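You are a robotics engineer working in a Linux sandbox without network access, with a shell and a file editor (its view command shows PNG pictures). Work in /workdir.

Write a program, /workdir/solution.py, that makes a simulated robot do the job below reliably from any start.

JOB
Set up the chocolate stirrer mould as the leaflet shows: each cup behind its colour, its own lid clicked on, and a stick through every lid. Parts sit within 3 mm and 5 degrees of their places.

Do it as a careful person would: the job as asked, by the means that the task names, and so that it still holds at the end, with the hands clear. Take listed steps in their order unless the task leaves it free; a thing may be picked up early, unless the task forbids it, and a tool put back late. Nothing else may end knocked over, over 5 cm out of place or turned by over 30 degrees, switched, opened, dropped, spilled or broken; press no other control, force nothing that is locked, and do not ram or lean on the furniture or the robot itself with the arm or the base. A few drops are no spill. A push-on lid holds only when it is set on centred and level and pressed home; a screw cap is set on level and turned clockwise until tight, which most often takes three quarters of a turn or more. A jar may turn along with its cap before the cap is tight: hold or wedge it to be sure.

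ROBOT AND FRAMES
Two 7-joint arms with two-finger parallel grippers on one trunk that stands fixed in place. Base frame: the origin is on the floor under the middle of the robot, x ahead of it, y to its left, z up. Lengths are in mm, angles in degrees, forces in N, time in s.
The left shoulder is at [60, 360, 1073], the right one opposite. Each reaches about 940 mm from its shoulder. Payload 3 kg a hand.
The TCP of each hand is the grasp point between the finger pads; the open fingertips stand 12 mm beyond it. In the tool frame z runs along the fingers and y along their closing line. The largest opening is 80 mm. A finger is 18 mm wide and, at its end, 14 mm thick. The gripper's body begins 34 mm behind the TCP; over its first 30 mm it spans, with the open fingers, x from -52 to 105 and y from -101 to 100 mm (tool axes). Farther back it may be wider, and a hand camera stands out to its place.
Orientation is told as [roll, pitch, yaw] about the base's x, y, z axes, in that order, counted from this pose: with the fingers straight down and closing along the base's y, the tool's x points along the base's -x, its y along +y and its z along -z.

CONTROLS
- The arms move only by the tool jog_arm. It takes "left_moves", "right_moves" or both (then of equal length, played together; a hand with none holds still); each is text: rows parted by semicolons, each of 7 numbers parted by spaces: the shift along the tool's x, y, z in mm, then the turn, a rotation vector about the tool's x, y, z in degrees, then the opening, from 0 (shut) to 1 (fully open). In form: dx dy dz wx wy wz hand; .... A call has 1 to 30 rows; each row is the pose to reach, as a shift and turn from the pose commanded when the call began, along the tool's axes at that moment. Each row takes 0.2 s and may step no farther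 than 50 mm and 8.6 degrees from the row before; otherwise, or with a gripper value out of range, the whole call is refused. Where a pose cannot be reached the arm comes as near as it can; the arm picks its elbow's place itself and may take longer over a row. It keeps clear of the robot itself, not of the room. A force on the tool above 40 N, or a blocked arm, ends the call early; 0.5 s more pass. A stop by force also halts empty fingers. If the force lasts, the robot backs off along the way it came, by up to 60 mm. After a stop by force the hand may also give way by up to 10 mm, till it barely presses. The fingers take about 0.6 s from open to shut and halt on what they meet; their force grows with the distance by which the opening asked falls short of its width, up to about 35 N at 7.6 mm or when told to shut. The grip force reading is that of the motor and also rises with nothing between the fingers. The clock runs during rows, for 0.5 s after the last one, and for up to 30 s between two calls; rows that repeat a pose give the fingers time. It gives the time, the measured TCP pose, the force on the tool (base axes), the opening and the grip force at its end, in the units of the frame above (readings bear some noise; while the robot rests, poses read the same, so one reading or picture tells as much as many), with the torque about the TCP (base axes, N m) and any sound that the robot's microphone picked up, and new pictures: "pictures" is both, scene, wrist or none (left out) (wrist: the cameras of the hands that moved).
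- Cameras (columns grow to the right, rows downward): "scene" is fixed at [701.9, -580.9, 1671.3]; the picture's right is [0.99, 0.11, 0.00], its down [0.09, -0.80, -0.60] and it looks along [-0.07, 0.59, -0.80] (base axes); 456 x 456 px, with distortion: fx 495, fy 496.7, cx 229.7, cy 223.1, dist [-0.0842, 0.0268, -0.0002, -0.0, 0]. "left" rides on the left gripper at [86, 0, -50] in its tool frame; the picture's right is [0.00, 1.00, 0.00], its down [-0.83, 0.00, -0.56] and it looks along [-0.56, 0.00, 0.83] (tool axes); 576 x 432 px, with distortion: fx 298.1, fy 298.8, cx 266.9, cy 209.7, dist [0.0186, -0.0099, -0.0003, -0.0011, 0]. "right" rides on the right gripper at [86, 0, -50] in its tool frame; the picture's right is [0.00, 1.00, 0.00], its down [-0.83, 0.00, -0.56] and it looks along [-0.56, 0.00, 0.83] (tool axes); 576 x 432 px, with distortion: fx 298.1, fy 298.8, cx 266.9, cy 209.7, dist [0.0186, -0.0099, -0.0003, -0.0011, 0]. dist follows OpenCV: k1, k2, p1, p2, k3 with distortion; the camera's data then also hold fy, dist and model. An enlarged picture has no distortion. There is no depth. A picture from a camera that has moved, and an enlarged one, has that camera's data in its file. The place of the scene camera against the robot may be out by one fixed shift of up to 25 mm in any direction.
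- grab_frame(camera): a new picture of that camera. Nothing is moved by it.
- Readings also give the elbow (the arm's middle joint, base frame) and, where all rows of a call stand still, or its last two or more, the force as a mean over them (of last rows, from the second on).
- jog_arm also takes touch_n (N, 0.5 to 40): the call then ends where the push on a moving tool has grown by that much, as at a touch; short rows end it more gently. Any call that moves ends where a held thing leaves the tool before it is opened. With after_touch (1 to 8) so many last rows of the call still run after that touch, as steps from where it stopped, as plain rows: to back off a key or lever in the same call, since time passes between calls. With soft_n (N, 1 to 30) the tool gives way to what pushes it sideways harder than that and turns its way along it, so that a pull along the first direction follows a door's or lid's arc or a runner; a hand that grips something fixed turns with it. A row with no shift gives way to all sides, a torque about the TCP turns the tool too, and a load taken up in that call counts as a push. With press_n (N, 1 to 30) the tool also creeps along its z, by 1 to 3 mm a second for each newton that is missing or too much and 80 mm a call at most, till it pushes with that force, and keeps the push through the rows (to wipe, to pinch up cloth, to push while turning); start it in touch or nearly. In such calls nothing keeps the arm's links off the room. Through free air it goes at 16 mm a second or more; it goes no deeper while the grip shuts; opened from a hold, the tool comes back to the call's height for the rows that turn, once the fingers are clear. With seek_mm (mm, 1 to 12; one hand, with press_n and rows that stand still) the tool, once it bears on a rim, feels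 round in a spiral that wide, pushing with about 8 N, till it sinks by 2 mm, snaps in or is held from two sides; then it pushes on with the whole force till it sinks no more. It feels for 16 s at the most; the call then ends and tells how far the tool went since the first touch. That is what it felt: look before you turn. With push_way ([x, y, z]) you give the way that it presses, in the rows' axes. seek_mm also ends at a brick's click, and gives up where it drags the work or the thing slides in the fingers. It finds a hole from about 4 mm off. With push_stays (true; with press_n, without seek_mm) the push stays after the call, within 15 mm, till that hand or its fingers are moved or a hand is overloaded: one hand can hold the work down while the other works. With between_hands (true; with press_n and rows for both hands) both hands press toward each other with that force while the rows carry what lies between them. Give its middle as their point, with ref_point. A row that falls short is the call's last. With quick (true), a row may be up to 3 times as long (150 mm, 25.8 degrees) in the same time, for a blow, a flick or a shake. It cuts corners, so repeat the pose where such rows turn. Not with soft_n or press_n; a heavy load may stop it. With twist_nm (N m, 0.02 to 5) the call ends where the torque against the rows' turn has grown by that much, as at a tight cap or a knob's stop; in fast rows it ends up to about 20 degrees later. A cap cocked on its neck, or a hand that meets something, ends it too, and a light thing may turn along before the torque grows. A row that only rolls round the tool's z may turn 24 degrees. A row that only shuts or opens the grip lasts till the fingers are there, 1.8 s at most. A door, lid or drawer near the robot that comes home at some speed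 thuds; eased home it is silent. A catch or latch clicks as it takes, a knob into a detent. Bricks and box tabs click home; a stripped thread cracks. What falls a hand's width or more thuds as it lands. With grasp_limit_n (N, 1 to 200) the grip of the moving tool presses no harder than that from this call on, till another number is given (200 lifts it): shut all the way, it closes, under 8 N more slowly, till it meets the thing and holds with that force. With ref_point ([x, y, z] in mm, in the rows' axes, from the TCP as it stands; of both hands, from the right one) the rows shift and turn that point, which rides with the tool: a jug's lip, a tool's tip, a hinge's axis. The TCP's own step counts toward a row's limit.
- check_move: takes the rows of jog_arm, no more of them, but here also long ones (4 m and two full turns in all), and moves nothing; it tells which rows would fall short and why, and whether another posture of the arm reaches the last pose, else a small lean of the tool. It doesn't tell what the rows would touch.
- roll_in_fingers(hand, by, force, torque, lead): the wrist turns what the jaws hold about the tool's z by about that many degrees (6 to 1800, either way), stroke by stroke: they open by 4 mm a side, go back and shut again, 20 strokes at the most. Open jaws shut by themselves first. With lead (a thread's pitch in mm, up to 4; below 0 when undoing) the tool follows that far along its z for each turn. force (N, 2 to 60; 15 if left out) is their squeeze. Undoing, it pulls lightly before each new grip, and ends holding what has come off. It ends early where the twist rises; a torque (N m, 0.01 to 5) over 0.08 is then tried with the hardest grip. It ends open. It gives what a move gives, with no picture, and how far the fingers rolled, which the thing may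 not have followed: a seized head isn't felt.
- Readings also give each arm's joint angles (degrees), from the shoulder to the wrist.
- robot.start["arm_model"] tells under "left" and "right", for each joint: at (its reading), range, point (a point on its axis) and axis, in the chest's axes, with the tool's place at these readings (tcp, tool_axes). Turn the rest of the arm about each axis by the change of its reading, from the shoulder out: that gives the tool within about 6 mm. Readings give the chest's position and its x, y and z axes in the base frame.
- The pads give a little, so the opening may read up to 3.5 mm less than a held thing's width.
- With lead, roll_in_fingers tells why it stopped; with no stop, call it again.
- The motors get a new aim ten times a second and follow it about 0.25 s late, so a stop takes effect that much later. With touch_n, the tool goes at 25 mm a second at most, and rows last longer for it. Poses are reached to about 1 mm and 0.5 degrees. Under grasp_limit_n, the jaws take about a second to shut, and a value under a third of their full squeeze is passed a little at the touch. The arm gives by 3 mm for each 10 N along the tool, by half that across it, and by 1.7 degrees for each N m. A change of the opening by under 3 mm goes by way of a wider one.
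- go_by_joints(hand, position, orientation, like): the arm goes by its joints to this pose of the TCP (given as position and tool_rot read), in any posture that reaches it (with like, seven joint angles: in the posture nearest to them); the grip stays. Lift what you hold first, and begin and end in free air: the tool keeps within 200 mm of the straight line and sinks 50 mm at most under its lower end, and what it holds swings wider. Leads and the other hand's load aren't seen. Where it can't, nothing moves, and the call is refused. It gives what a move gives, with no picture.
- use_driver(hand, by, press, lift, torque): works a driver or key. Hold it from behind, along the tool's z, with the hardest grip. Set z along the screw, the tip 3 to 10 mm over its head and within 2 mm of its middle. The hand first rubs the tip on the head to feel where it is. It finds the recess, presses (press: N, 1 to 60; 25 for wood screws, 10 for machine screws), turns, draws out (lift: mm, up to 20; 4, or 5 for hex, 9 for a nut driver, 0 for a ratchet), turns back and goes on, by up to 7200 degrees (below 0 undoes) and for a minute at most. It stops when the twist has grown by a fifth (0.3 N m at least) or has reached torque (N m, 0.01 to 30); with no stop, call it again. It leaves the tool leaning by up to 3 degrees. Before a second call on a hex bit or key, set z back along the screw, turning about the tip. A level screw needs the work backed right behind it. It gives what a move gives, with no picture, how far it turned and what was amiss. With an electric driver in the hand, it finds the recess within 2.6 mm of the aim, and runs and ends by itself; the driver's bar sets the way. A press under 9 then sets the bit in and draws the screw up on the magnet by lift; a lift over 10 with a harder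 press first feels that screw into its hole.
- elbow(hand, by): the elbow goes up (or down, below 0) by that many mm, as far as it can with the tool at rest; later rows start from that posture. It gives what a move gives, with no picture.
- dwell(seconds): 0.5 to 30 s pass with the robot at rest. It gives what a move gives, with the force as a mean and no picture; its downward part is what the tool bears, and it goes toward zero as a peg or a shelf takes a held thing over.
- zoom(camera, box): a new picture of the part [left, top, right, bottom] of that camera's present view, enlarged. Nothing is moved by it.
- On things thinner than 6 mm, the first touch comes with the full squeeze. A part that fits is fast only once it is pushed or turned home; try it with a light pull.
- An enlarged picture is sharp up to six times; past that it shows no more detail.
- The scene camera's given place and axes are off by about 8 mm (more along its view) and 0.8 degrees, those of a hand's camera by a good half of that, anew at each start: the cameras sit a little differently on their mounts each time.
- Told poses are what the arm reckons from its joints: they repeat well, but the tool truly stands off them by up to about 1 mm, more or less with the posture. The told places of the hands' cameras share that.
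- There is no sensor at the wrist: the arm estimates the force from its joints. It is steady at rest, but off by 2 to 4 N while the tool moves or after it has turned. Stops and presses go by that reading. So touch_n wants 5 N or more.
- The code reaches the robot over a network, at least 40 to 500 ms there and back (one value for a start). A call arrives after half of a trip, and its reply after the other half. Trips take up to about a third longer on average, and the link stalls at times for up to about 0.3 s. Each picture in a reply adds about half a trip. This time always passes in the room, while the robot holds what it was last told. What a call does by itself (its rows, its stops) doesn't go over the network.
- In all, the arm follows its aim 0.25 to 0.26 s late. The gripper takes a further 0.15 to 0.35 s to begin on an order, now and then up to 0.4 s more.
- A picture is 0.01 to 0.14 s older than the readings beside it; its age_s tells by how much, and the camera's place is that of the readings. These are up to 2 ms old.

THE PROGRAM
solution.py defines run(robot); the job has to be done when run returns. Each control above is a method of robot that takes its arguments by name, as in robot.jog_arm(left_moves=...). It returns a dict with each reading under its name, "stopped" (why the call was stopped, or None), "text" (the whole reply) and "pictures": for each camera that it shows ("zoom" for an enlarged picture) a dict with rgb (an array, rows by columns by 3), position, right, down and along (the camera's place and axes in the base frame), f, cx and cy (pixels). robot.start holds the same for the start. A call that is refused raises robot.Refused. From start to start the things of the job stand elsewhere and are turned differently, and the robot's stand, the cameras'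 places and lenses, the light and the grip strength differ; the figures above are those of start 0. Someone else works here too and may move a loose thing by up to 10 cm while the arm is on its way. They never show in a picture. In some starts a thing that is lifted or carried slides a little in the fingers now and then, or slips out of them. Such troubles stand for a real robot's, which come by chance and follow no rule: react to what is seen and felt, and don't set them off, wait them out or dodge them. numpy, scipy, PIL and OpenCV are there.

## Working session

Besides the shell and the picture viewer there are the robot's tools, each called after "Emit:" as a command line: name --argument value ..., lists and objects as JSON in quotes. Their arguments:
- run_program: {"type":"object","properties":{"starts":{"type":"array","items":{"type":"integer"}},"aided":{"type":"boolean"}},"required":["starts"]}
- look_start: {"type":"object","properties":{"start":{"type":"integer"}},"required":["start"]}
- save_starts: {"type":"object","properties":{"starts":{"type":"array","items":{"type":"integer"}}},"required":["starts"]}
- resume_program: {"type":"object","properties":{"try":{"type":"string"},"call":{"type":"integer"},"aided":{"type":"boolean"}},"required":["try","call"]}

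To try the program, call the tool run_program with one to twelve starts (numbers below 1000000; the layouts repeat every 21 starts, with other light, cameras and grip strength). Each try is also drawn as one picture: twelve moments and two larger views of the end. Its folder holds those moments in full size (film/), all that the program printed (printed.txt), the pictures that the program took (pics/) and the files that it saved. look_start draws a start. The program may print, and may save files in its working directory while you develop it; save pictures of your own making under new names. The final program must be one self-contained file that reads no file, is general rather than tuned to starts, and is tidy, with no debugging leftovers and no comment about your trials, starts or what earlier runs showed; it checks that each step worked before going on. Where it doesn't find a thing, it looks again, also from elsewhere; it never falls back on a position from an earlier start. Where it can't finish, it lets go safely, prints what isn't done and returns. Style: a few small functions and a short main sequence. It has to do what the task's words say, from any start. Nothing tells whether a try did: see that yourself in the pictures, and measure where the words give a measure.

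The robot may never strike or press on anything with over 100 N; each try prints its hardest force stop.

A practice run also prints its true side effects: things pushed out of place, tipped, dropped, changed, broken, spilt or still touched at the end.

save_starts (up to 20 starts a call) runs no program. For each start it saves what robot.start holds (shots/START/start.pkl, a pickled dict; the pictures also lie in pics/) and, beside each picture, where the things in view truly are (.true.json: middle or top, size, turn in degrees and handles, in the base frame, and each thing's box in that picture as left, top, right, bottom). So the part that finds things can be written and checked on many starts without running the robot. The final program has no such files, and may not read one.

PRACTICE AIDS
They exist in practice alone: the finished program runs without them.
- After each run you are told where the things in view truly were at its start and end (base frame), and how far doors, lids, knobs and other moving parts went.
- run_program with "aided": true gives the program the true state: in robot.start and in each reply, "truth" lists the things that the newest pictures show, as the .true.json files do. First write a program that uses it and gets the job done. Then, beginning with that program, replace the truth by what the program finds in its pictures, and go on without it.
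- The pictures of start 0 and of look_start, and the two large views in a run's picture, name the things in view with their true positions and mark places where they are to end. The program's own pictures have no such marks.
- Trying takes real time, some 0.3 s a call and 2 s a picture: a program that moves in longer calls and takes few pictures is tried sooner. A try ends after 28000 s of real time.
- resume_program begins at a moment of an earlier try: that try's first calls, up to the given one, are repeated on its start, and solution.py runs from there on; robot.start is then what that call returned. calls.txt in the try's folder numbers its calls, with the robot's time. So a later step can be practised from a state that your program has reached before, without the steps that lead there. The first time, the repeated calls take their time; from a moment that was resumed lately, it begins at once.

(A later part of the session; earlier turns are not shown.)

```bash
cd /workdir && ls && cat mk.sh && cat src/a_geom.py src/b_vis.py
```

```text
__pycache__
ba0.pkl
ba0.py
ba1.py
cams.py
col0.py
ed.py
final.py
fing0.py
g0.py
g1.py
ik0.py
lf0.py
lg.sh
lib0.py
mk.sh
mont.py
off.py
old
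ov0.py
p0.py
p1.py
p2.py
p3.py
p4.py
p5.py
pics
runs
shots
show.py
sm.py
solution.py
src
start0
sv.py
t1.py
t2.py
t3.py
t4.py
t5.py
t6.py
t7.py
t8.py
t9.py
tab.py
cd /workdir; cat src/a_geom.py src/b_vis.py src/c_arm.py src/d_kit.py src/e_job.py > final.py; cat final.py src/z_dev.py > solution.py; python3 -m py_compile solution.py; wc -l final.py
"""Set up the chocolate stirrer mould: plate, cups, lids, then sticks.

The right hand does all of it, leaning forward with its camera on the far side, so that
the camera looks down on both the part in the fingers and the place where it goes.
Lengths are in mm, angles in degrees; a pose is a 4x4 matrix in the base frame.
"""
import copy
import functools
import itertools
from dataclasses import dataclass
from typing import NamedTuple

import cv2
import numpy as np
from scipy.optimize import least_squares
from scipy.spatial.transform import Rotation


class Trouble(Exception):
    """A step did not work out."""


# ---------------------------------------------------------------- poses

UP = np.array([0.0, 0.0, 1.0])


def shift(x=0.0, y=0.0, z=0.0):
    pose = np.eye(4)
    pose[:3, 3] = x, y, z
    return pose


def turn(x=0.0, y=0.0, z=0.0):
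    """The turn by this rotation vector."""
    pose = np.eye(4)
    pose[:3, :3] = cv2.Rodrigues(np.radians([x, y, z]))[0]
    return pose


def rotvec(pose):
    return Rotation.from_matrix(pose[:3, :3]).as_rotvec(degrees=True)


def inv(pose):
    return np.linalg.inv(pose)


def apply(pose, points):
    return np.asarray(points, float) @ pose[:3, :3].T + pose[:3, 3]


def spot(pose):
    return pose[:3, 3].copy()


def moved_to(pose, point):
    return shift(*(point - spot(pose))) @ pose


def spun(pose, angle):
    """The pose turned about the upright through it."""
    return moved_to(turn(z=angle) @ pose, spot(pose))


def bearing(vector):
    return np.degrees(np.arctan2(vector[1], vector[0]))


def length(vectors):
    return np.linalg.norm(vectors, axis=-1)


def unit(vectors):
    return vectors / np.maximum(length(vectors), 1e-9)[..., None]


def lean(pose):
    """How far the pose's z axis is from upright."""
    return np.degrees(np.arccos(np.clip(pose[2, 2], -1, 1)))


# ---------------------------------------------------------------- shapes

class Prism(NamedTuple):
    """An upright cylinder (radius r) or box (half sides a, b)."""
    z0: float
    z1: float
    r: float = 0.0
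    a: float = 0.0
    b: float = 0.0
    x: float = 0.0
    y: float = 0.0

    def distance(self, points):
        dx, dy = abs(points[..., 0] - self.x) - self.a, abs(points[..., 1] - self.y) - self.b
        dz = np.maximum(self.z0 - points[..., 2], points[..., 2] - self.z1)
        return corner_distance(corner_distance(dx, dy) - self.r, dz)

    def perimeter(self):
        """Points round the footprint and their outward normals."""
        if self.r:
            angles = np.linspace(0, 2 * np.pi, int(24 + 2.4 * self.r), endpoint=False)
            normals = np.c_[np.cos(angles), np.sin(angles), 0 * angles]
            return normals * self.r + (self.x, self.y, 0), normals
        rows = [(s * self.a, t, 0, s, 0, 0) for s in (-1, 1)
                for t in np.linspace(2 - self.b, self.b - 2, int(8 + self.b / 2))]
        rows += [(t, s * self.b, 0, 0, s, 0) for s in (-1, 1)
                 for t in np.linspace(2 - self.a, self.a - 2, int(8 + self.a / 2))]
        return np.array(rows)[:, :3] + (self.x, self.y, 0), np.array(rows)[:, 3:]

    def skin(self):
        """Points all over the surface."""
        half = np.array([self.a + self.r, self.b + self.r, (self.z1 - self.z0) / 2])
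        ticks = [np.linspace(-h, h, int(2 * h / np.clip(half.max() / 4, 4, 10)) + 2) for h in half]
        points = np.array(list(itertools.product(*ticks)))
        points = points[(abs(points) == half).any(axis=1)]
        if self.r:
            points[:, :2] /= np.maximum(length(points[:, :2]) / self.r, 1)[:, None]
        return points + (self.x, self.y, self.z0 + half[2])


def corner_distance(u, v):
    return np.hypot(np.maximum(u, 0), np.maximum(v, 0)) + np.minimum(np.maximum(u, v), 0)


class Shape(NamedTuple):
    """Solids less bores. Plain solids only take up room; lines, if any, are looked for instead of the outline."""
    solids: tuple = ()
    bores: tuple = ()
    plain: tuple = ()
    lines: tuple = ()

    @property
    def round(self):
        return self.solids[0].r > 0

    @functools.cache
    def skin(self):
        return np.vstack([prism.skin() for prism in self.solids + self.plain])

    @functools.cache
    def bounds(self):
        return self.skin().min(axis=0), self.skin().max(axis=0)

    def distance(self, points, most):
        """How far the points are from the shape, up to that much."""
        near = ((points > self.bounds()[0] - most) & (points < self.bounds()[1] + most)).all(axis=-1)
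        distances = np.full(near.shape, float(most))
        if near.any():
            solid = np.min([prism.distance(points[near]) for prism in self.solids + self.plain], axis=0)
            bores = [bore._replace(z0=bore.z0 - 99 * (bore.z0 <= 0), z1=bore.z1 + 99) for bore in self.bores]
            distances[near] = np.max([solid] + [-bore.distance(points[near]) for bore in bores], axis=0)
        return np.minimum(distances, most)

    def hides(self, points, eye, margin=-0.05):
        """Which points the shape covers as seen from the eye."""
        steps = np.r_[np.geomspace(0.003, 0.1, 14), np.linspace(0.12, 0.9, 45)]
        rays = points[:, None] + (eye - points)[:, None] * steps[:, None]
        return self.distance(rays, 1).min(axis=1) < margin

    def edges(self, eye):
        """Points and tangents of the outline and of the bores' mouths as seen from the eye."""
        if self.lines:
            starts, ends = np.array(self.lines).transpose(1, 0, 2)
            points = np.linspace(0.88 * starts + 0.12 * ends, 0.15 * starts + 0.85 * ends, 20, axis=1)
            return points.reshape(-1, 3), np.repeat(unit(ends - starts), 20, axis=0)
        points, tangents = [], []
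        for prism in self.solids + self.bores:
            bore = prism in self.bores
            foot, normals = prism.perimeter()
            facing = ((eye - foot) * normals).sum(axis=1) * (-1 if bore else 1)
            for z, cap in ((prism.z0, eye[2] < prism.z0), (prism.z1, eye[2] > prism.z1)):
                keep = (((facing > 0) != cap) | (bore and cap)) & (not (bore and 0 < z < prism.z1))
                points.append(foot[keep] + z * UP)
                tangents.append(np.cross(UP, normals[keep]))
            if prism.r and not bore:
                heights = np.arange(prism.z0 + 1, prism.z1, 1.5 / max(length(unit(eye)[:2]), 0.1))
                for i in np.flatnonzero(facing * np.roll(facing, 1) < 0):
                    points.append(foot[i if abs(facing[i]) < abs(facing[i - 1]) else i - 1] + np.outer(heights, UP))
                    tangents.append(np.tile(UP, (len(heights), 1)))
        points, tangents = np.vstack(points), np.vstack(tangents)
        shown = ~self.hides(points, eye)
        return points[shown], tangents[shown]


SEATS = (72.0, 24.0, -24.0, -72.0)
PINS = (-108.0, 108.0)
PLATE = Shape((Prism(0.3, 9.6, a=117.9, b=25.9),),
              tuple(Prism(0, 9.6, 17.7, x=x) for x in SEATS) + tuple(Prism(0, 9.6, 4.5, x=x) for x in PINS))
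STAND = Shape(tuple(Prism(8, 39.5, a=9.8, b=25.8, x=x) for x in PINS), (),
              tuple(Prism(40, 57, 4, x=x) for x in PINS)
              + (Prism(0, 7.9, a=118, b=30), Prism(0, 22, a=97, b=1.5, y=-27.5)))
CUP = Shape((Prism(29.6, 38.5, 20.4),), (Prism(4, 39, 15.1),), (Prism(0, 30, 16.5),))
LID = Shape((Prism(5.8, 13.5, 19.4),), (Prism(0.1, 14, 5.1),), (Prism(0, 6, 14),))
STICK = Shape((Prism(76, 88.8, 6.9), Prism(0, 76, 3.2)), (), (Prism(88, 90, 5.5),))
BLOCK = Shape((Prism(1.5, 28, a=38, b=35.9),))
BLOCK_HOLES = tuple(shift(x, y, 6) for x in (24, -24) for y in (-22, 22))
TABLE = Shape(plain=(Prism(-60, 0, a=700, b=700),))
LEAFLET = Shape(plain=(Prism(-60, 3, a=213, b=150, y=150),),
                lines=tuple(((x, y, 0), (x + 140, y, 0)) for x in (-210, -70, 70) for y in (4, 12.5))
                + tuple(((x, 5, 0), (x, 65, 0)) for x in (-210, -200, -100, 50, 200, 210)))
LEAFLET_SLOPE = turn(x=60)

PAD_LINES = {-1: (((8.35, -9.49, 10.19), (8.35, -9.43, -4.66)), ((8.45, -8.05, -5.21), (-8.5, -8.06, -5.19)),
                  ((-8.5, -7.85, -5.27), (-9.07, 0.17, -4.75)), ((4.96, 0.02, 12.91), (7.41, -9.52, 11.28))),
             1: (((8.75, 9.46, 9.09), (8.94, 9.4, -5.22)), ((8.91, 7.98, -5.41), (-8.03, 8.1, -5.35)),
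                 ((-8.11, 8.11, -5.47), (-9.13, 0.22, -4.73)), ((6.6, 0.09, 11.87), (6.37, 8.99, 12.24)))}
PALM = Shape(plain=(Prism(-40, -34, a=17, b=101), Prism(-52, -40, a=21, b=101), Prism(-64, -52, a=25, b=101),
                    Prism(-100, -64, a=31, b=101), Prism(-83, -46, a=11, b=25, x=-41), Prism(-200, -100, 55),
                    Prism(-76, -42, a=19, b=15, x=99), Prism(-100, -60, a=30, b=15, x=60)))


def fingers(opening):
    """The two fingers in the tool's frame, with the outlines of their pads as the hand's camera sees them."""
    steps = ((-5.5, 12, 8.8, 0, 14), (-14, -5.5, 9.5, 8, 19), (-24, -14, 10, 11, 23), (-36, -24, 10.5, 12, 27))
    return Shape(plain=tuple(Prism(z0, z1, a=a, b=(y1 - y0) / 2, y=side * (opening + y0 + y1) / 2)
                             for z0, z1, a, y0, y1 in steps for side in (-1, 1)),
                 lines=tuple(tuple((x, y + side * opening / 2, z) for x, y, z in line)
                             for side, lines in PAD_LINES.items() for line in lines))


# ---------------------------------------------------------------- seeing

class View:
    """An undistorted picture, the pose of its camera and the (shape, pose) pairs that stand in its way."""

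    def __init__(self, picture, correction, covers=()):
        told = shift(*picture["position"])
        told[:3, :3] = np.c_[picture["right"], picture["down"], picture["along"]]
        self.camera = told @ correction
        self.eye = spot(self.camera)
        self.f, self.centre = picture["f"], np.array([picture["cx"], picture["cy"]])
        self.rgb = cv2.GaussianBlur(np.float32(picture["rgb"]), (0, 0), 0.65 + self.f / 2000)
        self.lab = cv2.cvtColor(self.rgb / 255, cv2.COLOR_RGB2Lab) * np.float32([1, 2, 2])
        self.grain = np.median(length(np.diff(self.lab[::3], axis=1)))
        self.size = np.array(self.rgb.shape[1::-1])
        self.covers = list(covers)

    def past(self, covers):
        """The same view with more things in its way."""
        view = copy.copy(self)
        view.covers = self.covers + covers
        return view

    def project(self, points):
        local = apply(inv(self.camera), points)
        return local[..., :2] / np.maximum(local[..., 2:], 1) * self.f + self.centre

    def scale(self, point):
        """Pixels per mm at this point."""
        return self.f / max(apply(inv(self.camera), point)[2], 1)

    def frames(self, pixels):
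        return ((pixels > 4) & (pixels < self.size - 5)).all(axis=-1)

    def shows(self, points):
        shown = self.frames(self.project(points))
        for shape, pose in self.covers:
            shown &= ~shape.hides(apply(inv(pose), points), apply(inv(pose), self.eye), margin=0.7)
        return shown

    def colours(self, points):
        """The colours at those of the points that are in sight."""
        return sample(self.rgb, self.project(points)[None])[0][self.shows(points)]


def sample(image, pixels):
    return cv2.remap(image, np.float32(pixels), None, cv2.INTER_CUBIC, borderMode=cv2.BORDER_REPLICATE)


def edge_map(view, middle, half, cell):
    """Edge directions, as doubled angles, on a level grid round the middle."""
    ticks = np.arange(-half, half + 1) * cell
    pixels = view.project(middle + np.stack(np.broadcast_arrays(ticks[None], ticks[:, None], 0.0), axis=-1))
    flat = sample(cv2.GaussianBlur(view.lab, (0, 0), max(0.4 * cell * view.scale(middle), 0.1)), pixels)
    gx, gy = cv2.Sobel(flat, -1, 1, 0) / 8, cv2.Sobel(flat, -1, 0, 1) / 8
    xx, yy, xy = (gx * gx).sum(axis=2), (gy * gy).sum(axis=2), (gx * gy).sum(axis=2)
    field = np.dstack([xx - yy, 2 * xy]) * (view.frames(pixels) / (xx + yy + 4))[..., None]
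    return cv2.GaussianBlur(np.float32(field), (0, 0), 0.7)


def search(view, shape, pose, reach, turns=(0,), count=1, cell=0.25):
    """The best (score, pose) matches of the shape's edges, level with the pose and within reach of it."""
    eye = view.eye if reach <= 40 else spot(pose) + (0.1, 0.2, 5000)
    points = apply(pose, shape.edges(apply(inv(pose), eye))[0])
    middle = np.r_[pose[:2, 3], np.median(points[:, 2])]
    cell = max(cell, min(max(reach / 40, 0.7 / view.scale(middle)), 1.2))
    span, size = int(reach / cell), int((1.3 * length(points - middle).max() + 3) / cell)
    field = edge_map(view, middle, span + size, cell)
    scores = []
    for angle in turns:
        turned = spun(pose, angle)
        points, tangents = shape.edges(apply(inv(turned), eye))
        rays = apply(turned, [points, points + 0.1 * tangents]) - eye
        first, second = (eye + rays * (middle[2] - eye[2]) / rays[..., 2:] - middle)[..., :2] / cell
        normal = 2 * np.arctan2(*(second - first).T)
        template = np.zeros((2 * size + 1, 2 * size + 1, 2), np.float32)
        columns, rows = np.clip(np.round(first).astype(int) + size, 0, 2 * size).T
        np.add.at(template, (rows, columns), np.c_[np.cos(normal), -np.sin(normal)] / len(points))
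        scores.append(cv2.matchTemplate(field, template, cv2.TM_CCORR))
    best, which, matches = np.max(scores, axis=0), np.argmax(scores, axis=0), []
    for _ in range(count):
        row, column = np.unravel_index(best.argmax(), best.shape)
        place = spot(pose) + np.array([column - span, row - span, 0]) * cell
        matches.append((best[row, column], moved_to(spun(pose, turns[which[row, column]]), place)))
        cv2.circle(best, (int(column), int(row)), int(12 / cell), -1, -1)
    return matches


def nearest_edges(view, shape, pose, window):
    """Model points in sight, the picture's edges within the window of them, and scaled edge normals."""
    points, tangents = shape.edges(apply(inv(pose), view.eye))
    shown = view.shows(apply(pose, points))
    points, tangents = points[shown], tangents[shown]
    if len(points) == 0:
        return points, np.zeros((0, 2)), np.zeros((0, 2))
    pixels = view.project(apply(pose, points))
    normals = unit(view.project(apply(pose, points + 0.1 * tangents)) - pixels)[:, ::-1] * (1, -1)
    scale = view.scale(apply(pose, points).mean(axis=0))
    width = max(2.0, np.ceil(window * scale))
    steps = np.arange(-width - 1, width + 1.1, 0.5)
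    profiles = np.array([sample(view.lab, (pixels + aside * normals[:, ::-1] * (1, -1))[:, None]
                                + normals[:, None] * steps[:, None]) for aside in (-2, 0, 2)])
    slopes = length((profiles[:, :, 2:] - profiles[:, :, :-2]).mean(axis=0))
    before, here, after = slopes[:, :-2], slopes[:, 1:-1], slopes[:, 2:]
    clutter = 1.5 * view.grain + 0.2 * length(profiles[2] - profiles[0])[:, 2:-2]
    merit = ((here >= before) & (here > after) & (here > clutter)) * np.sqrt(here) * np.exp(-(steps[2:-2] / width) ** 2)
    pick = np.arange(len(points)), merit.argmax(axis=1)
    offsets = steps[2:-2] + 0.25 * (after - before) / np.maximum(2 * here - before - after, 1e-6)
    found = (merit[pick] > 0)[:, None]
    return points, pixels + normals * offsets[pick][:, None] * found, normals * found / scale


def fit(views, shape, pose, freedom, frame=None, windows=(1.6, 1.0, 0.6, 0.4)):
    """Move the pose until the shape's edges lie on those in the views.

    Freedom is how far it may plausibly shift along and turn about the frame's axes.
    Gives the pose and the share of its edges that the views bear out.
    """
    frame = shift(*spot(pose)) if frame is None else frame
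    within = inv(frame) @ pose

    def posed(change):
        return frame @ shift(*(change * freedom)[:3]) @ turn(*(change * freedom)[3:]) @ within

    def misses(change):
        return np.concatenate([((view.project(apply(posed(change), points)) - pixels) * normals).sum(axis=1)
                               for view, (points, pixels, normals) in zip(views, pairs)])

    change = np.zeros(6)
    for window in windows:
        pairs = [nearest_edges(view, shape, posed(change), window) for view in views]
        miss, step = misses(change), np.zeros(6)
        if len(miss) < 15:
            return pose, 0.0
        slopes = np.array([misses(change + 0.001 * axis) - miss for axis in np.eye(6)]).T / 0.001
        for _ in range(6):
            weighted = slopes.T / (0.3 ** 2 * (1 + (4 * (miss + slopes @ step) / window) ** 2))
            step = -np.linalg.solve(weighted @ slopes + np.eye(6), weighted @ miss + change)
        change += step
    found = np.concatenate([length(normals) for _, _, normals in pairs])
    return posed(change), np.mean((found > 0) & (abs(misses(change)) < 0.25 + 0.5 * found))


def levelled(view, shape, pose, like):
    """The pose that looks the same in the view but has the height and the lean of the other."""
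    points = shape.edges(apply(inv(pose), view.eye))[0]
    middle = points[view.shows(apply(pose, points))].mean(axis=0)
    like = spun(like, rotvec(pose @ inv(like))[2])
    ray, point = apply(pose, middle) - view.eye, apply(like, middle)
    return shift(*(view.eye + ray * (point[2] - view.eye[2]) / ray[2] - point)) @ like


def camera_error(views, tool, opening, rough=False):
    """The change to the camera's pose that puts the finger pads where the tool is, and how well they match."""
    pads, seen = fingers(opening), tool
    for view in views:
        view.covers.clear()
    if rough:
        _, seen = max((search(views[0], pads, shift(z=z) @ tool, 18)[0] for z in range(-16, 17, 2)),
                      key=lambda match: match[0])
    seen, support = fit(views, pads, seen, (3, 3, 3, 0.1, 0.1, 0.5) if rough else (20, 20, 20, 8, 8, 8))
    return inv(views[0].camera) @ tool @ inv(seen) @ views[0].camera, support


TONES = {"brown": (0.28, 0.13, -0.87), "cream": (0.04, 0.14, 0.05), "orange": (0.53, 0.6, 0.0),
         "green": (-0.53, 0.2, -0.27)}


def colour_gaps(colours, whites):
    """How unlike each of the kit's colours these samples are, given samples of something white."""
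    red, green, blue = np.log((np.median(colours, axis=0) + 1) / (np.median(whites, axis=0) + 1))
    tone = np.array([red - green, green - blue, max(red, green, blue)])
    return {name: length((tone - wanted) * (1, 1, 0.5)) for name, wanted in TONES.items()}
```

```bash
cd /workdir && cat src/c_arm.py src/d_kit.py
```

```text
# ---------------------------------------------------------------- the arm

POINTING_DOWN = np.diag([-1.0, 1.0, -1.0, 1.0])
ELBOW_OUT = -35
FULL_OPENING = 80.0


def hand_pose(point, heading, tilt, roll=0.0):
    """The tool with its camera toward the heading and its fingers leaning that way by tilt."""
    return shift(*point) @ turn(z=heading) @ turn(x=roll) @ turn(z=180) @ turn(y=tilt) @ POINTING_DOWN


def backed_off(tool, height):
    """From here the camera sees, past the fingers, where they were."""
    return shift(*(45 * unit(np.cross(tool[:3, 1], UP)) + height * UP)) @ tool


def between(start, end, share):
    return moved_to(start @ turn(*rotvec(inv(start) @ end) * share), spot(start) + share * (spot(end) - spot(start)))


def separation(first, second):
    return length(spot(first) - spot(second)) + length(rotvec(inv(first) @ second))


class Arm:
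    def __init__(self, robot, side):
        self.robot, self.side = robot, side
        self.model = {key: np.array(value) for key, value in robot.start["arm_model"][side].items()}
        self.chest = shift(*robot.start["chest position"])
        self.chest[:3, :3] = np.transpose(robot.start["chest axes"])
        self.shoulder = apply(self.chest, self.model["point"][0])
        self.heard = ""
        self.note(robot.start)
        self.asked_opening = FULL_OPENING
        self.correction, self.calibrated = np.eye(4), False
        self.lens = View(robot.start["pictures"][side], self.correction)
        self.mount = inv(self.pose) @ self.lens.camera

    def note(self, reply):
        self.pose = shift(*reply[self.side + "_position"])
        self.pose[:3, :3] = Rotation.from_euler("xyz", reply[self.side + "_tool_rot"], degrees=True).as_matrix()
        self.pose = self.pose @ POINTING_DOWN
        self.opening = reply[self.side + "_opening"]
        self.force = np.array(reply[self.side + "_ft_force"])
        self.joints = np.array(reply[self.side + "_joint angles"])
        self.still = False
        self.heard += str(reply.get("heard") or "")
        return reply

    def jog(self, changes, **options):
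        rows = [np.r_[spot(change), rotvec(change), self.asked_opening / FULL_OPENING] for change in changes]
        text = "; ".join(" ".join(f"{value:.3f}" for value in row) for row in rows)
        return self.note(self.robot.jog_arm(**{self.side + "_moves": text}, **options))

    def move(self, *poses, pace=30, **options):
        """Go through the poses in straight lines. Tells whether a touch, if asked for, ended the move early."""
        path = []
        for start, end in zip((self.pose,) + poses, poses):
            rows = int(max(length(spot(end) - spot(start)) / pace, length(rotvec(inv(start) @ end)) / 6)) + 1
            path += [between(start, end, (row + 1) / rows) for row in range(rows)]
        while path:
            reply = self.jog([inv(self.pose) @ pose for pose in path[:30]], **options)
            if reply["stopped"] and "touch_n" not in options:
                raise Trouble(reply["stopped"])
            if reply["stopped"]:
                return True
            misses = np.array([separation(self.pose, pose) for pose in path[:30]])
            path = path[np.flatnonzero(misses < misses.min() + 3)[-1] + 1:]
        if separation(self.pose, poses[-1]) > 20:
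            raise Trouble("the arm fell short of a pose")
        return False

    def settle(self, pose, carried, tolerance):
        """Go to the pose and trim it till what is carried, given in the tool's frame, is that near its place."""
        for _ in range(6):
            self.move(pose, pace=10)
            self.rest()
            error = inv(pose @ carried) @ self.pose @ carried
            if length(spot(error)) < tolerance and length(rotvec(error)) < 2 * tolerance:
                break

    def lower(self, pose, force=10):
        """Feel the way down to the pose. Gives how far above it the tool was stopped."""
        height = np.inf
        while self.move(pose, pace=3, touch_n=force) and self.pose[2, 3] < height - 1.5:
            height = self.pose[2, 3]
            self.move(shift(z=2) @ self.pose)
        return self.pose[2, 3] - pose[2, 3]

    def grip(self, opening, **options):
        self.asked_opening = min(opening, FULL_OPENING)
        return self.jog([np.eye(4)] * 3, **options)

    def rest(self):
        """Wait till the arm has come to rest."""
        if not self.still:
            self.note(self.robot.dwell(seconds=0.5))
        self.still = True

    def wrist(self, pose):
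        """About where the forearm ends when the tool is at this pose."""
        behind, axis = apply(pose, (0, 0, -207)), pose[:3, 2]
        inward = self.shoulder - behind
        return behind + 88 * unit(inward - (inward @ axis) * axis)

    def strain(self, pose):
        """How awkward the pose is for the arm; endless when it is out of reach."""
        stretch = length(self.wrist(pose) - self.shoulder)
        twist = (bearing(pose[:3, 1]) + 270 - bearing(spot(pose) - self.shoulder)) % 360 - 180
        return np.inf if stretch > 714 or twist > 50 else (twist / 30) ** 2 + max(stretch - 680, 0) ** 2 / 100

    def links(self, joints):
        """The tool's pose at these joint angles, and how far the elbow leans to the left."""
        chain, points = self.chest, []
        for point, axis, angle in zip(self.model["point"], self.model["axis"], joints - self.model["at"]):
            points.append(apply(chain, point))
            chain = chain @ shift(*point) @ turn(*axis * angle) @ shift(*-point)
        tool = shift(*self.model["tcp"])
        tool[:3, :3] = self.model["tool_axes"].T
        outward, elbow = unit(points[4] - points[0]), points[3] - points[0]
        left = unit(np.cross(UP, outward))
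        return chain @ tool, np.degrees(np.arctan2(elbow @ left, elbow @ np.cross(outward, left)))

    def posture(self, pose):
        """Joint angles for the pose with the elbow leaning out, which keeps the wrist off its stops."""
        def misses(joints, wanted):
            tool, elbow = self.links(joints)
            return np.r_[spot(tool) - spot(pose), 5 * rotvec(inv(tool) @ pose), elbow - wanted]

        guess = (bearing(spot(pose) - self.shoulder) - 50, 48, 60, 100, -55, 38, -145)
        low, high = (self.model["range"] + (8, -8)).T
        low[1] = 0
        for elbow in (ELBOW_OUT, ELBOW_OUT - 22):
            solution = least_squares(misses, guess, bounds=(low, high), max_nfev=20, ftol=0.01, args=(elbow,))
            if length(solution.fun) < 2:
                return solution.x
        return None

    def swing_to(self, pose):
        """Go to the pose by the joints, ending with the elbow out."""
        joints = self.posture(pose)
        if joints is None:
            raise Trouble("a pose is out of the arm's reach")
        angles = Rotation.from_matrix((pose @ POINTING_DOWN)[:3, :3]).as_euler("xyz", degrees=True)
        return self.note(self.robot.go_by_joints(hand=self.side, position=spot(pose).tolist(),
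                                                 orientation=angles.tolist(), like=joints.tolist()))

    def ease_elbow(self):
        """Bring the elbow back if it has wandered."""
        raised = shift(z=60) @ self.pose
        if abs(self.links(self.joints)[1] - ELBOW_OUT) > 9 and self.posture(raised) is not None:
            self.move(raised)
            self.swing_to(raised)

    def picture(self, points=None):
        """A view of all that the camera sees, or enlarged on these points."""
        low, high = np.zeros(2), self.lens.size
        if points is not None:
            self.lens.camera = self.pose @ self.mount @ self.correction
            pixels = np.clip(self.lens.project(np.array(points)), 0, self.lens.size)
            size = self.lens.size * np.clip((np.ptp(pixels, axis=0) / self.lens.size).max(), 1 / 6, 1)
            low = np.clip((pixels.min(axis=0) + pixels.max(axis=0) - size) / 2, 0, self.lens.size - size)
            high = low + size
        reply = self.robot.zoom(camera=self.side, box=[int(round(edge)) for edge in (*low, *high)])
        return View(reply["pictures"]["zoom"], self.correction, [(fingers(self.opening), self.pose)])

    def look(self, points=None):
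        self.rest()
        return self.picture(points)

    def calibrate(self):
        """Find how the camera truly sits on the hand from where it sees the finger pads."""
        self.correction = np.eye(4)
        self.correction, _ = camera_error([self.look()], self.pose, self.opening, rough=True)
        views = [self.picture(around(apply(self.pose, (0, side * (self.opening / 2 + 5), 2)), 11)) for side in (-1, 1)]
        change, support = camera_error(views, self.pose, self.opening)
        self.correction = self.correction @ change
        self.calibrated = support > 0.8


def around(points, margin):
    """The corners of a cube round each point."""
    corners = np.array(list(itertools.product((-margin, margin), repeat=3)))
    return (np.reshape(points, (-1, 1, 3)) + corners).reshape(-1, 3)


# ---------------------------------------------------------------- the kit and where it is

VIEWPOINTS = (hand_pose((620, -90, 1190), 25, 34), hand_pose((520, 0, 1170), 45, 34),
              hand_pose((690, -230, 1150), 15, 34), hand_pose((520, -180, 1170), 25, 34))


@dataclass(eq=False)
class Thing:
    name: str
    shape: Shape
    colour: str = None
    base: "Thing" = None        # what it is to sit on
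    seat: np.ndarray = None     # its place on that
    seated: bool = False
    loose: np.ndarray = None    # its pose till it is seated; None while it is lost

    @property
    def place(self):
        return None if self.seat is None or self.base.pose is None else self.base.pose @ self.seat

    @property
    def pose(self):
        return self.place if self.seated else self.loose

    @pose.setter
    def pose(self, pose):
        """What has been put together moves as one."""
        if self.seated:
            self.base.pose = None if pose is None else pose @ inv(self.seat)
        else:
            self.loose = pose

    def is_home(self, pose):
        """A stick is seen by its head, which moves twice as far as its middle when it leans."""
        return length(spot(pose) - spot(self.place)) < (5.5 if self.shape is STICK else 3)


class Kit:
    """What is known of the things on the table and of the one in the hand."""

    def __init__(self, arm):
        self.arm, self.held, self.in_hand, self.regrip = arm, None, None, False
        self.table, self.leaflet = Thing("table", TABLE), Thing("leaflet", LEAFLET)
        self.stand, self.block = Thing("stand", STAND), Thing("stick block", BLOCK)
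        self.plate = Thing("plate", PLATE, None, self.stand, shift(z=40))
        self.cups = [Thing(colour + " cup", CUP, colour, self.plate) for colour in TONES]
        self.lids = [Thing(cup.colour + " lid", LID, cup.colour, cup, shift(z=33.2)) for cup in self.cups]
        self.sticks = [Thing("stick for the " + lid.name, STICK, None, lid, shift(z=-29)) for lid in self.lids]
        self.whites, self.footholds = None, []

    @property
    def parts(self):
        return [self.plate] + self.cups + self.lids + self.sticks

    def others(self, *things):
        """The (shape, pose) of all else whose place is known, the table first."""
        return [(thing.shape, thing.pose) for thing in [self.table, self.leaflet, self.stand, self.block] + self.parts
                if thing.pose is not None and thing not in things]

    def room(self, thing, pose):
        """How far the thing would be, at this pose, from the nearest other one."""
        return min([shape.distance(apply(inv(other) @ pose, thing.shape.skin()), 50).min()
                    for shape, other in self.others(thing, self.table)], default=50)

    def gaps(self, tool, opening, obstacles, load=np.zeros((0, 3))):
        """The room between each obstacle and the hand at this pose, with a load given as points on the tool."""
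        bodies = ((apply(tool, np.vstack([fingers(opening).skin(), load])), 0), (apply(tool, PALM.skin()), 1),
                  (self.arm.wrist(tool)[None], 65))
        return np.array([min(shape.distance(apply(inv(pose), points), margin + 12).min() - margin
                             for points, margin in bodies) for shape, pose in obstacles])

    def travel(self, goal):
        """Go to the goal, or as near above it as there is room, over all that is in the way."""
        load = apply(self.in_hand, self.held.shape.skin()) if self.held else np.zeros((0, 3))
        opening, obstacles = round(max(self.arm.opening, self.arm.asked_opening)), self.others(self.held)

        def clear(pose, room):
            return pose[2, 3] > 1140 or (self.gaps(pose, opening, obstacles, load) > room).all()

        while not clear(goal, 3):
            goal = shift(z=5) @ goal
        way = [self.arm.pose, goal]
        while not all(clear(between(*way, share), 9) for share in np.linspace(0, 1, 30)):
            floor = min(pose[2, 3] for pose in way) + 10
            way = [shift(z=max(floor - pose[2, 3], 0)) @ pose for pose in way]
        self.arm.move(way[0], way[0], way[1], way[1], goal)

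    def look(self, shape=None, pose=None):
        """A view enlarged on the shape at this pose, or else the whole view."""
        view = self.arm.look(around(apply(pose, shape.skin()[::3]), 7) if shape else None)
        if self.held:
            self.held.pose = self.arm.pose @ self.in_hand
        return view

    def has_colour(self, view, thing, pose, slack=0.0):
        if thing.colour is None:
            return True
        top = view.colours(apply(pose, Prism(0, 0, 17.5).perimeter()[0] + thing.shape.bounds()[1][2] * UP))
        gaps = colour_gaps(top, self.whites) if len(top) else None
        return gaps is not None and gaps[thing.colour] <= min(gaps.values()) + slack

    def match(self, thing, guess, level=True):
        """The thing's pose near the guess and level with it, or None if a close look does not show it there."""
        view = self.look(thing.shape, guess)
        _, pose = search(view, thing.shape, guess, 7, (0,) if thing.shape.round else (-2, -1, 0, 1, 2))[0]
        known, thing.pose = thing.pose, guess
        view, thing.pose = view.past(self.others(thing, self.table)), known
        freedom = (3, 3, 0.5, 1, 1, 0) if thing.shape.round else (3, 3, 3, 0, 0, 2)
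        pose, support = max((fit([view], thing.shape, start, freedom) for start in (guess, pose)), key=lambda f: f[1])
        if support < (0.5 if thing.shape is STICK else 0.6) or not self.has_colour(view, thing, pose, 0.2):
            return None
        return levelled(view, thing.shape, pose, guess) if level else pose

    def locate(self, thing):
        """Take a close look at where the thing is now."""
        pose = self.match(thing, thing.pose)
        if pose is None:
            raise Trouble(f"the {thing.name} is not where it was expected")
        thing.pose = pose

    def guesses(self, view, thing):
        """Where the thing may be: in its place, in the stick block or anywhere on the table."""
        if thing.place is not None and thing.base.seated | (thing is self.plate):
            yield thing.place
        if thing.shape is STICK:
            holes = [] if self.block.pose is None else [self.block.pose @ hole for hole in BLOCK_HOLES]
            yield from filter(self.has_no_stick, holes)
            return
        level = shift(*view.eye[:2], self.table.pose[2, 3] + (thing.seat[2, 3] if thing.seated else 0))
        for _, guess in search(view, thing.shape, level, 380, (0,) if thing.shape.round else range(0, 180, 2), 8):
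            if self.has_colour(view, thing, guess) and self.room(thing, guess) > -3:
                yield spun(guess, 180 * (guess[:2, 1] @ guess[:2, 3] < 0))

    def has_no_stick(self, hole):
        return all(length(spot(hole) - spot(pose)) > 15 for shape, pose in self.others(self.held) if shape is STICK)

    def find(self, view, thing):
        poses = (self.match(thing, guess) for guess in self.guesses(view, thing))
        return next((pose for pose in poses if pose is not None), None)

    def find_table(self, view):
        """The table's height, roughly from the size of the lids and then from that of the plate, and its white."""
        under = shift(*view.eye[:2])
        rough = max(range(700, 1000, 6),
                    key=lambda z: sum(score for score, _ in search(view, LID, under @ shift(z=z), 330, count=3)))
        _, pose = search(view, PLATE, under @ shift(z=rough), 330, range(0, 180, 2))[0]
        guesses = [moved_to(pose, view.eye + (spot(pose) - view.eye) * share) for share in np.arange(0.92, 1.08, 0.005)]
        _, pose = max((search(view, PLATE, guess, 15, (-1, 0, 1))[0] for guess in guesses), key=lambda m: m[0])
        self.whites = view.colours(apply(pose, Prism(0, 0, 140).perimeter()[0]))
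        self.table.pose = self.match(self.plate, pose, level=False)

    def find_leaflet(self, view):
        guesses = [self.stand.pose @ shift(x, y) @ LEAFLET_SLOPE for x in (-70, 0, 70) for y in (60, 130)]
        guesses += [] if self.leaflet.pose is None else [self.leaflet.pose]
        _, pose = max((search(view, LEAFLET, guess, 40, range(-20, 21), cell=2)[0] for guess in guesses),
                      key=lambda m: m[0])
        score, pose = search(view, LEAFLET, pose, 10, np.linspace(-1, 1, 9))[0]
        if score > 0.3:
            self.leaflet.pose = pose

    def survey(self):
        """Find all that is not in the hand, from one viewpoint after another."""
        wanted = [self.plate, self.block] + [part for part in self.parts[1:] if not part.seated]
        wanted = [thing for thing in wanted + [self.stand] * (not self.plate.seated) if thing is not self.held]
        for viewpoint in VIEWPOINTS:
            self.travel(backed_off(self.arm.pose, max(1080 - self.arm.pose[2, 3], 0)))
            self.travel(viewpoint)
            if not self.arm.calibrated:
                self.arm.calibrate()
            view = self.look()
            if self.table.pose is None and self.arm.calibrated:
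                self.find_table(view)
            if self.table.pose is None:
                continue
            for thing in wanted:
                thing.pose = None if thing.pose is None else self.match(thing, thing.pose)
            for thing in wanted:
                thing.pose = self.find(view, thing) if thing.pose is None else thing.pose
            if self.stand.pose is not None:
                self.find_leaflet(view)
            wanted = [thing for thing in wanted if thing.pose is None]
            if not wanted and self.leaflet.pose is not None:
                self.footholds = self.footholds or [spot(part.pose) for part in self.parts if part.shape is not STICK]
                return
        raise Trouble("could not find the " + ", ".join(thing.name for thing in wanted or [self.leaflet]))

    def free_spot(self, part):
        """A roomy pose for the part on the table, between places where things have stood."""
        poses = [moved_to(self.stand.pose, (first + second) / 2)
                 for first, second in itertools.combinations_with_replacement(self.footholds, 2)]
        return max(poses, key=lambda pose: self.room(part, pose) - length(spot(pose) - np.mean(self.footholds, 0)) / 20)

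    def read_labels(self):
        """Give each cup the seat behind the label of its colour, and order the parts from right to left."""
        self.travel(self.stand.pose @ hand_pose((-22, -160, 130), 82, 45))
        self.locate(self.stand)
        view = self.look(STAND, self.stand.pose)
        whites = view.colours(apply(self.stand.pose, [(x, -42, 0) for x in range(-110, 111, 5)]))
        label = np.array([(x, -29, z) for x in range(-18, 19, 2) for z in range(10, 20, 2)])
        gaps = [colour_gaps(view.colours(apply(self.stand.pose @ shift(x), label)), whites) for x in SEATS]
        order = min(itertools.permutations(range(4)),
                    key=lambda order: sum(gap[self.cups[i].colour] for gap, i in zip(gaps, order)))
        self.cups, self.lids, self.sticks = ([parts[i] for i in order] for parts in (self.cups, self.lids, self.sticks))
        for cup, x in zip(self.cups, SEATS):
            cup.seat = shift(x, 0, -20)
```

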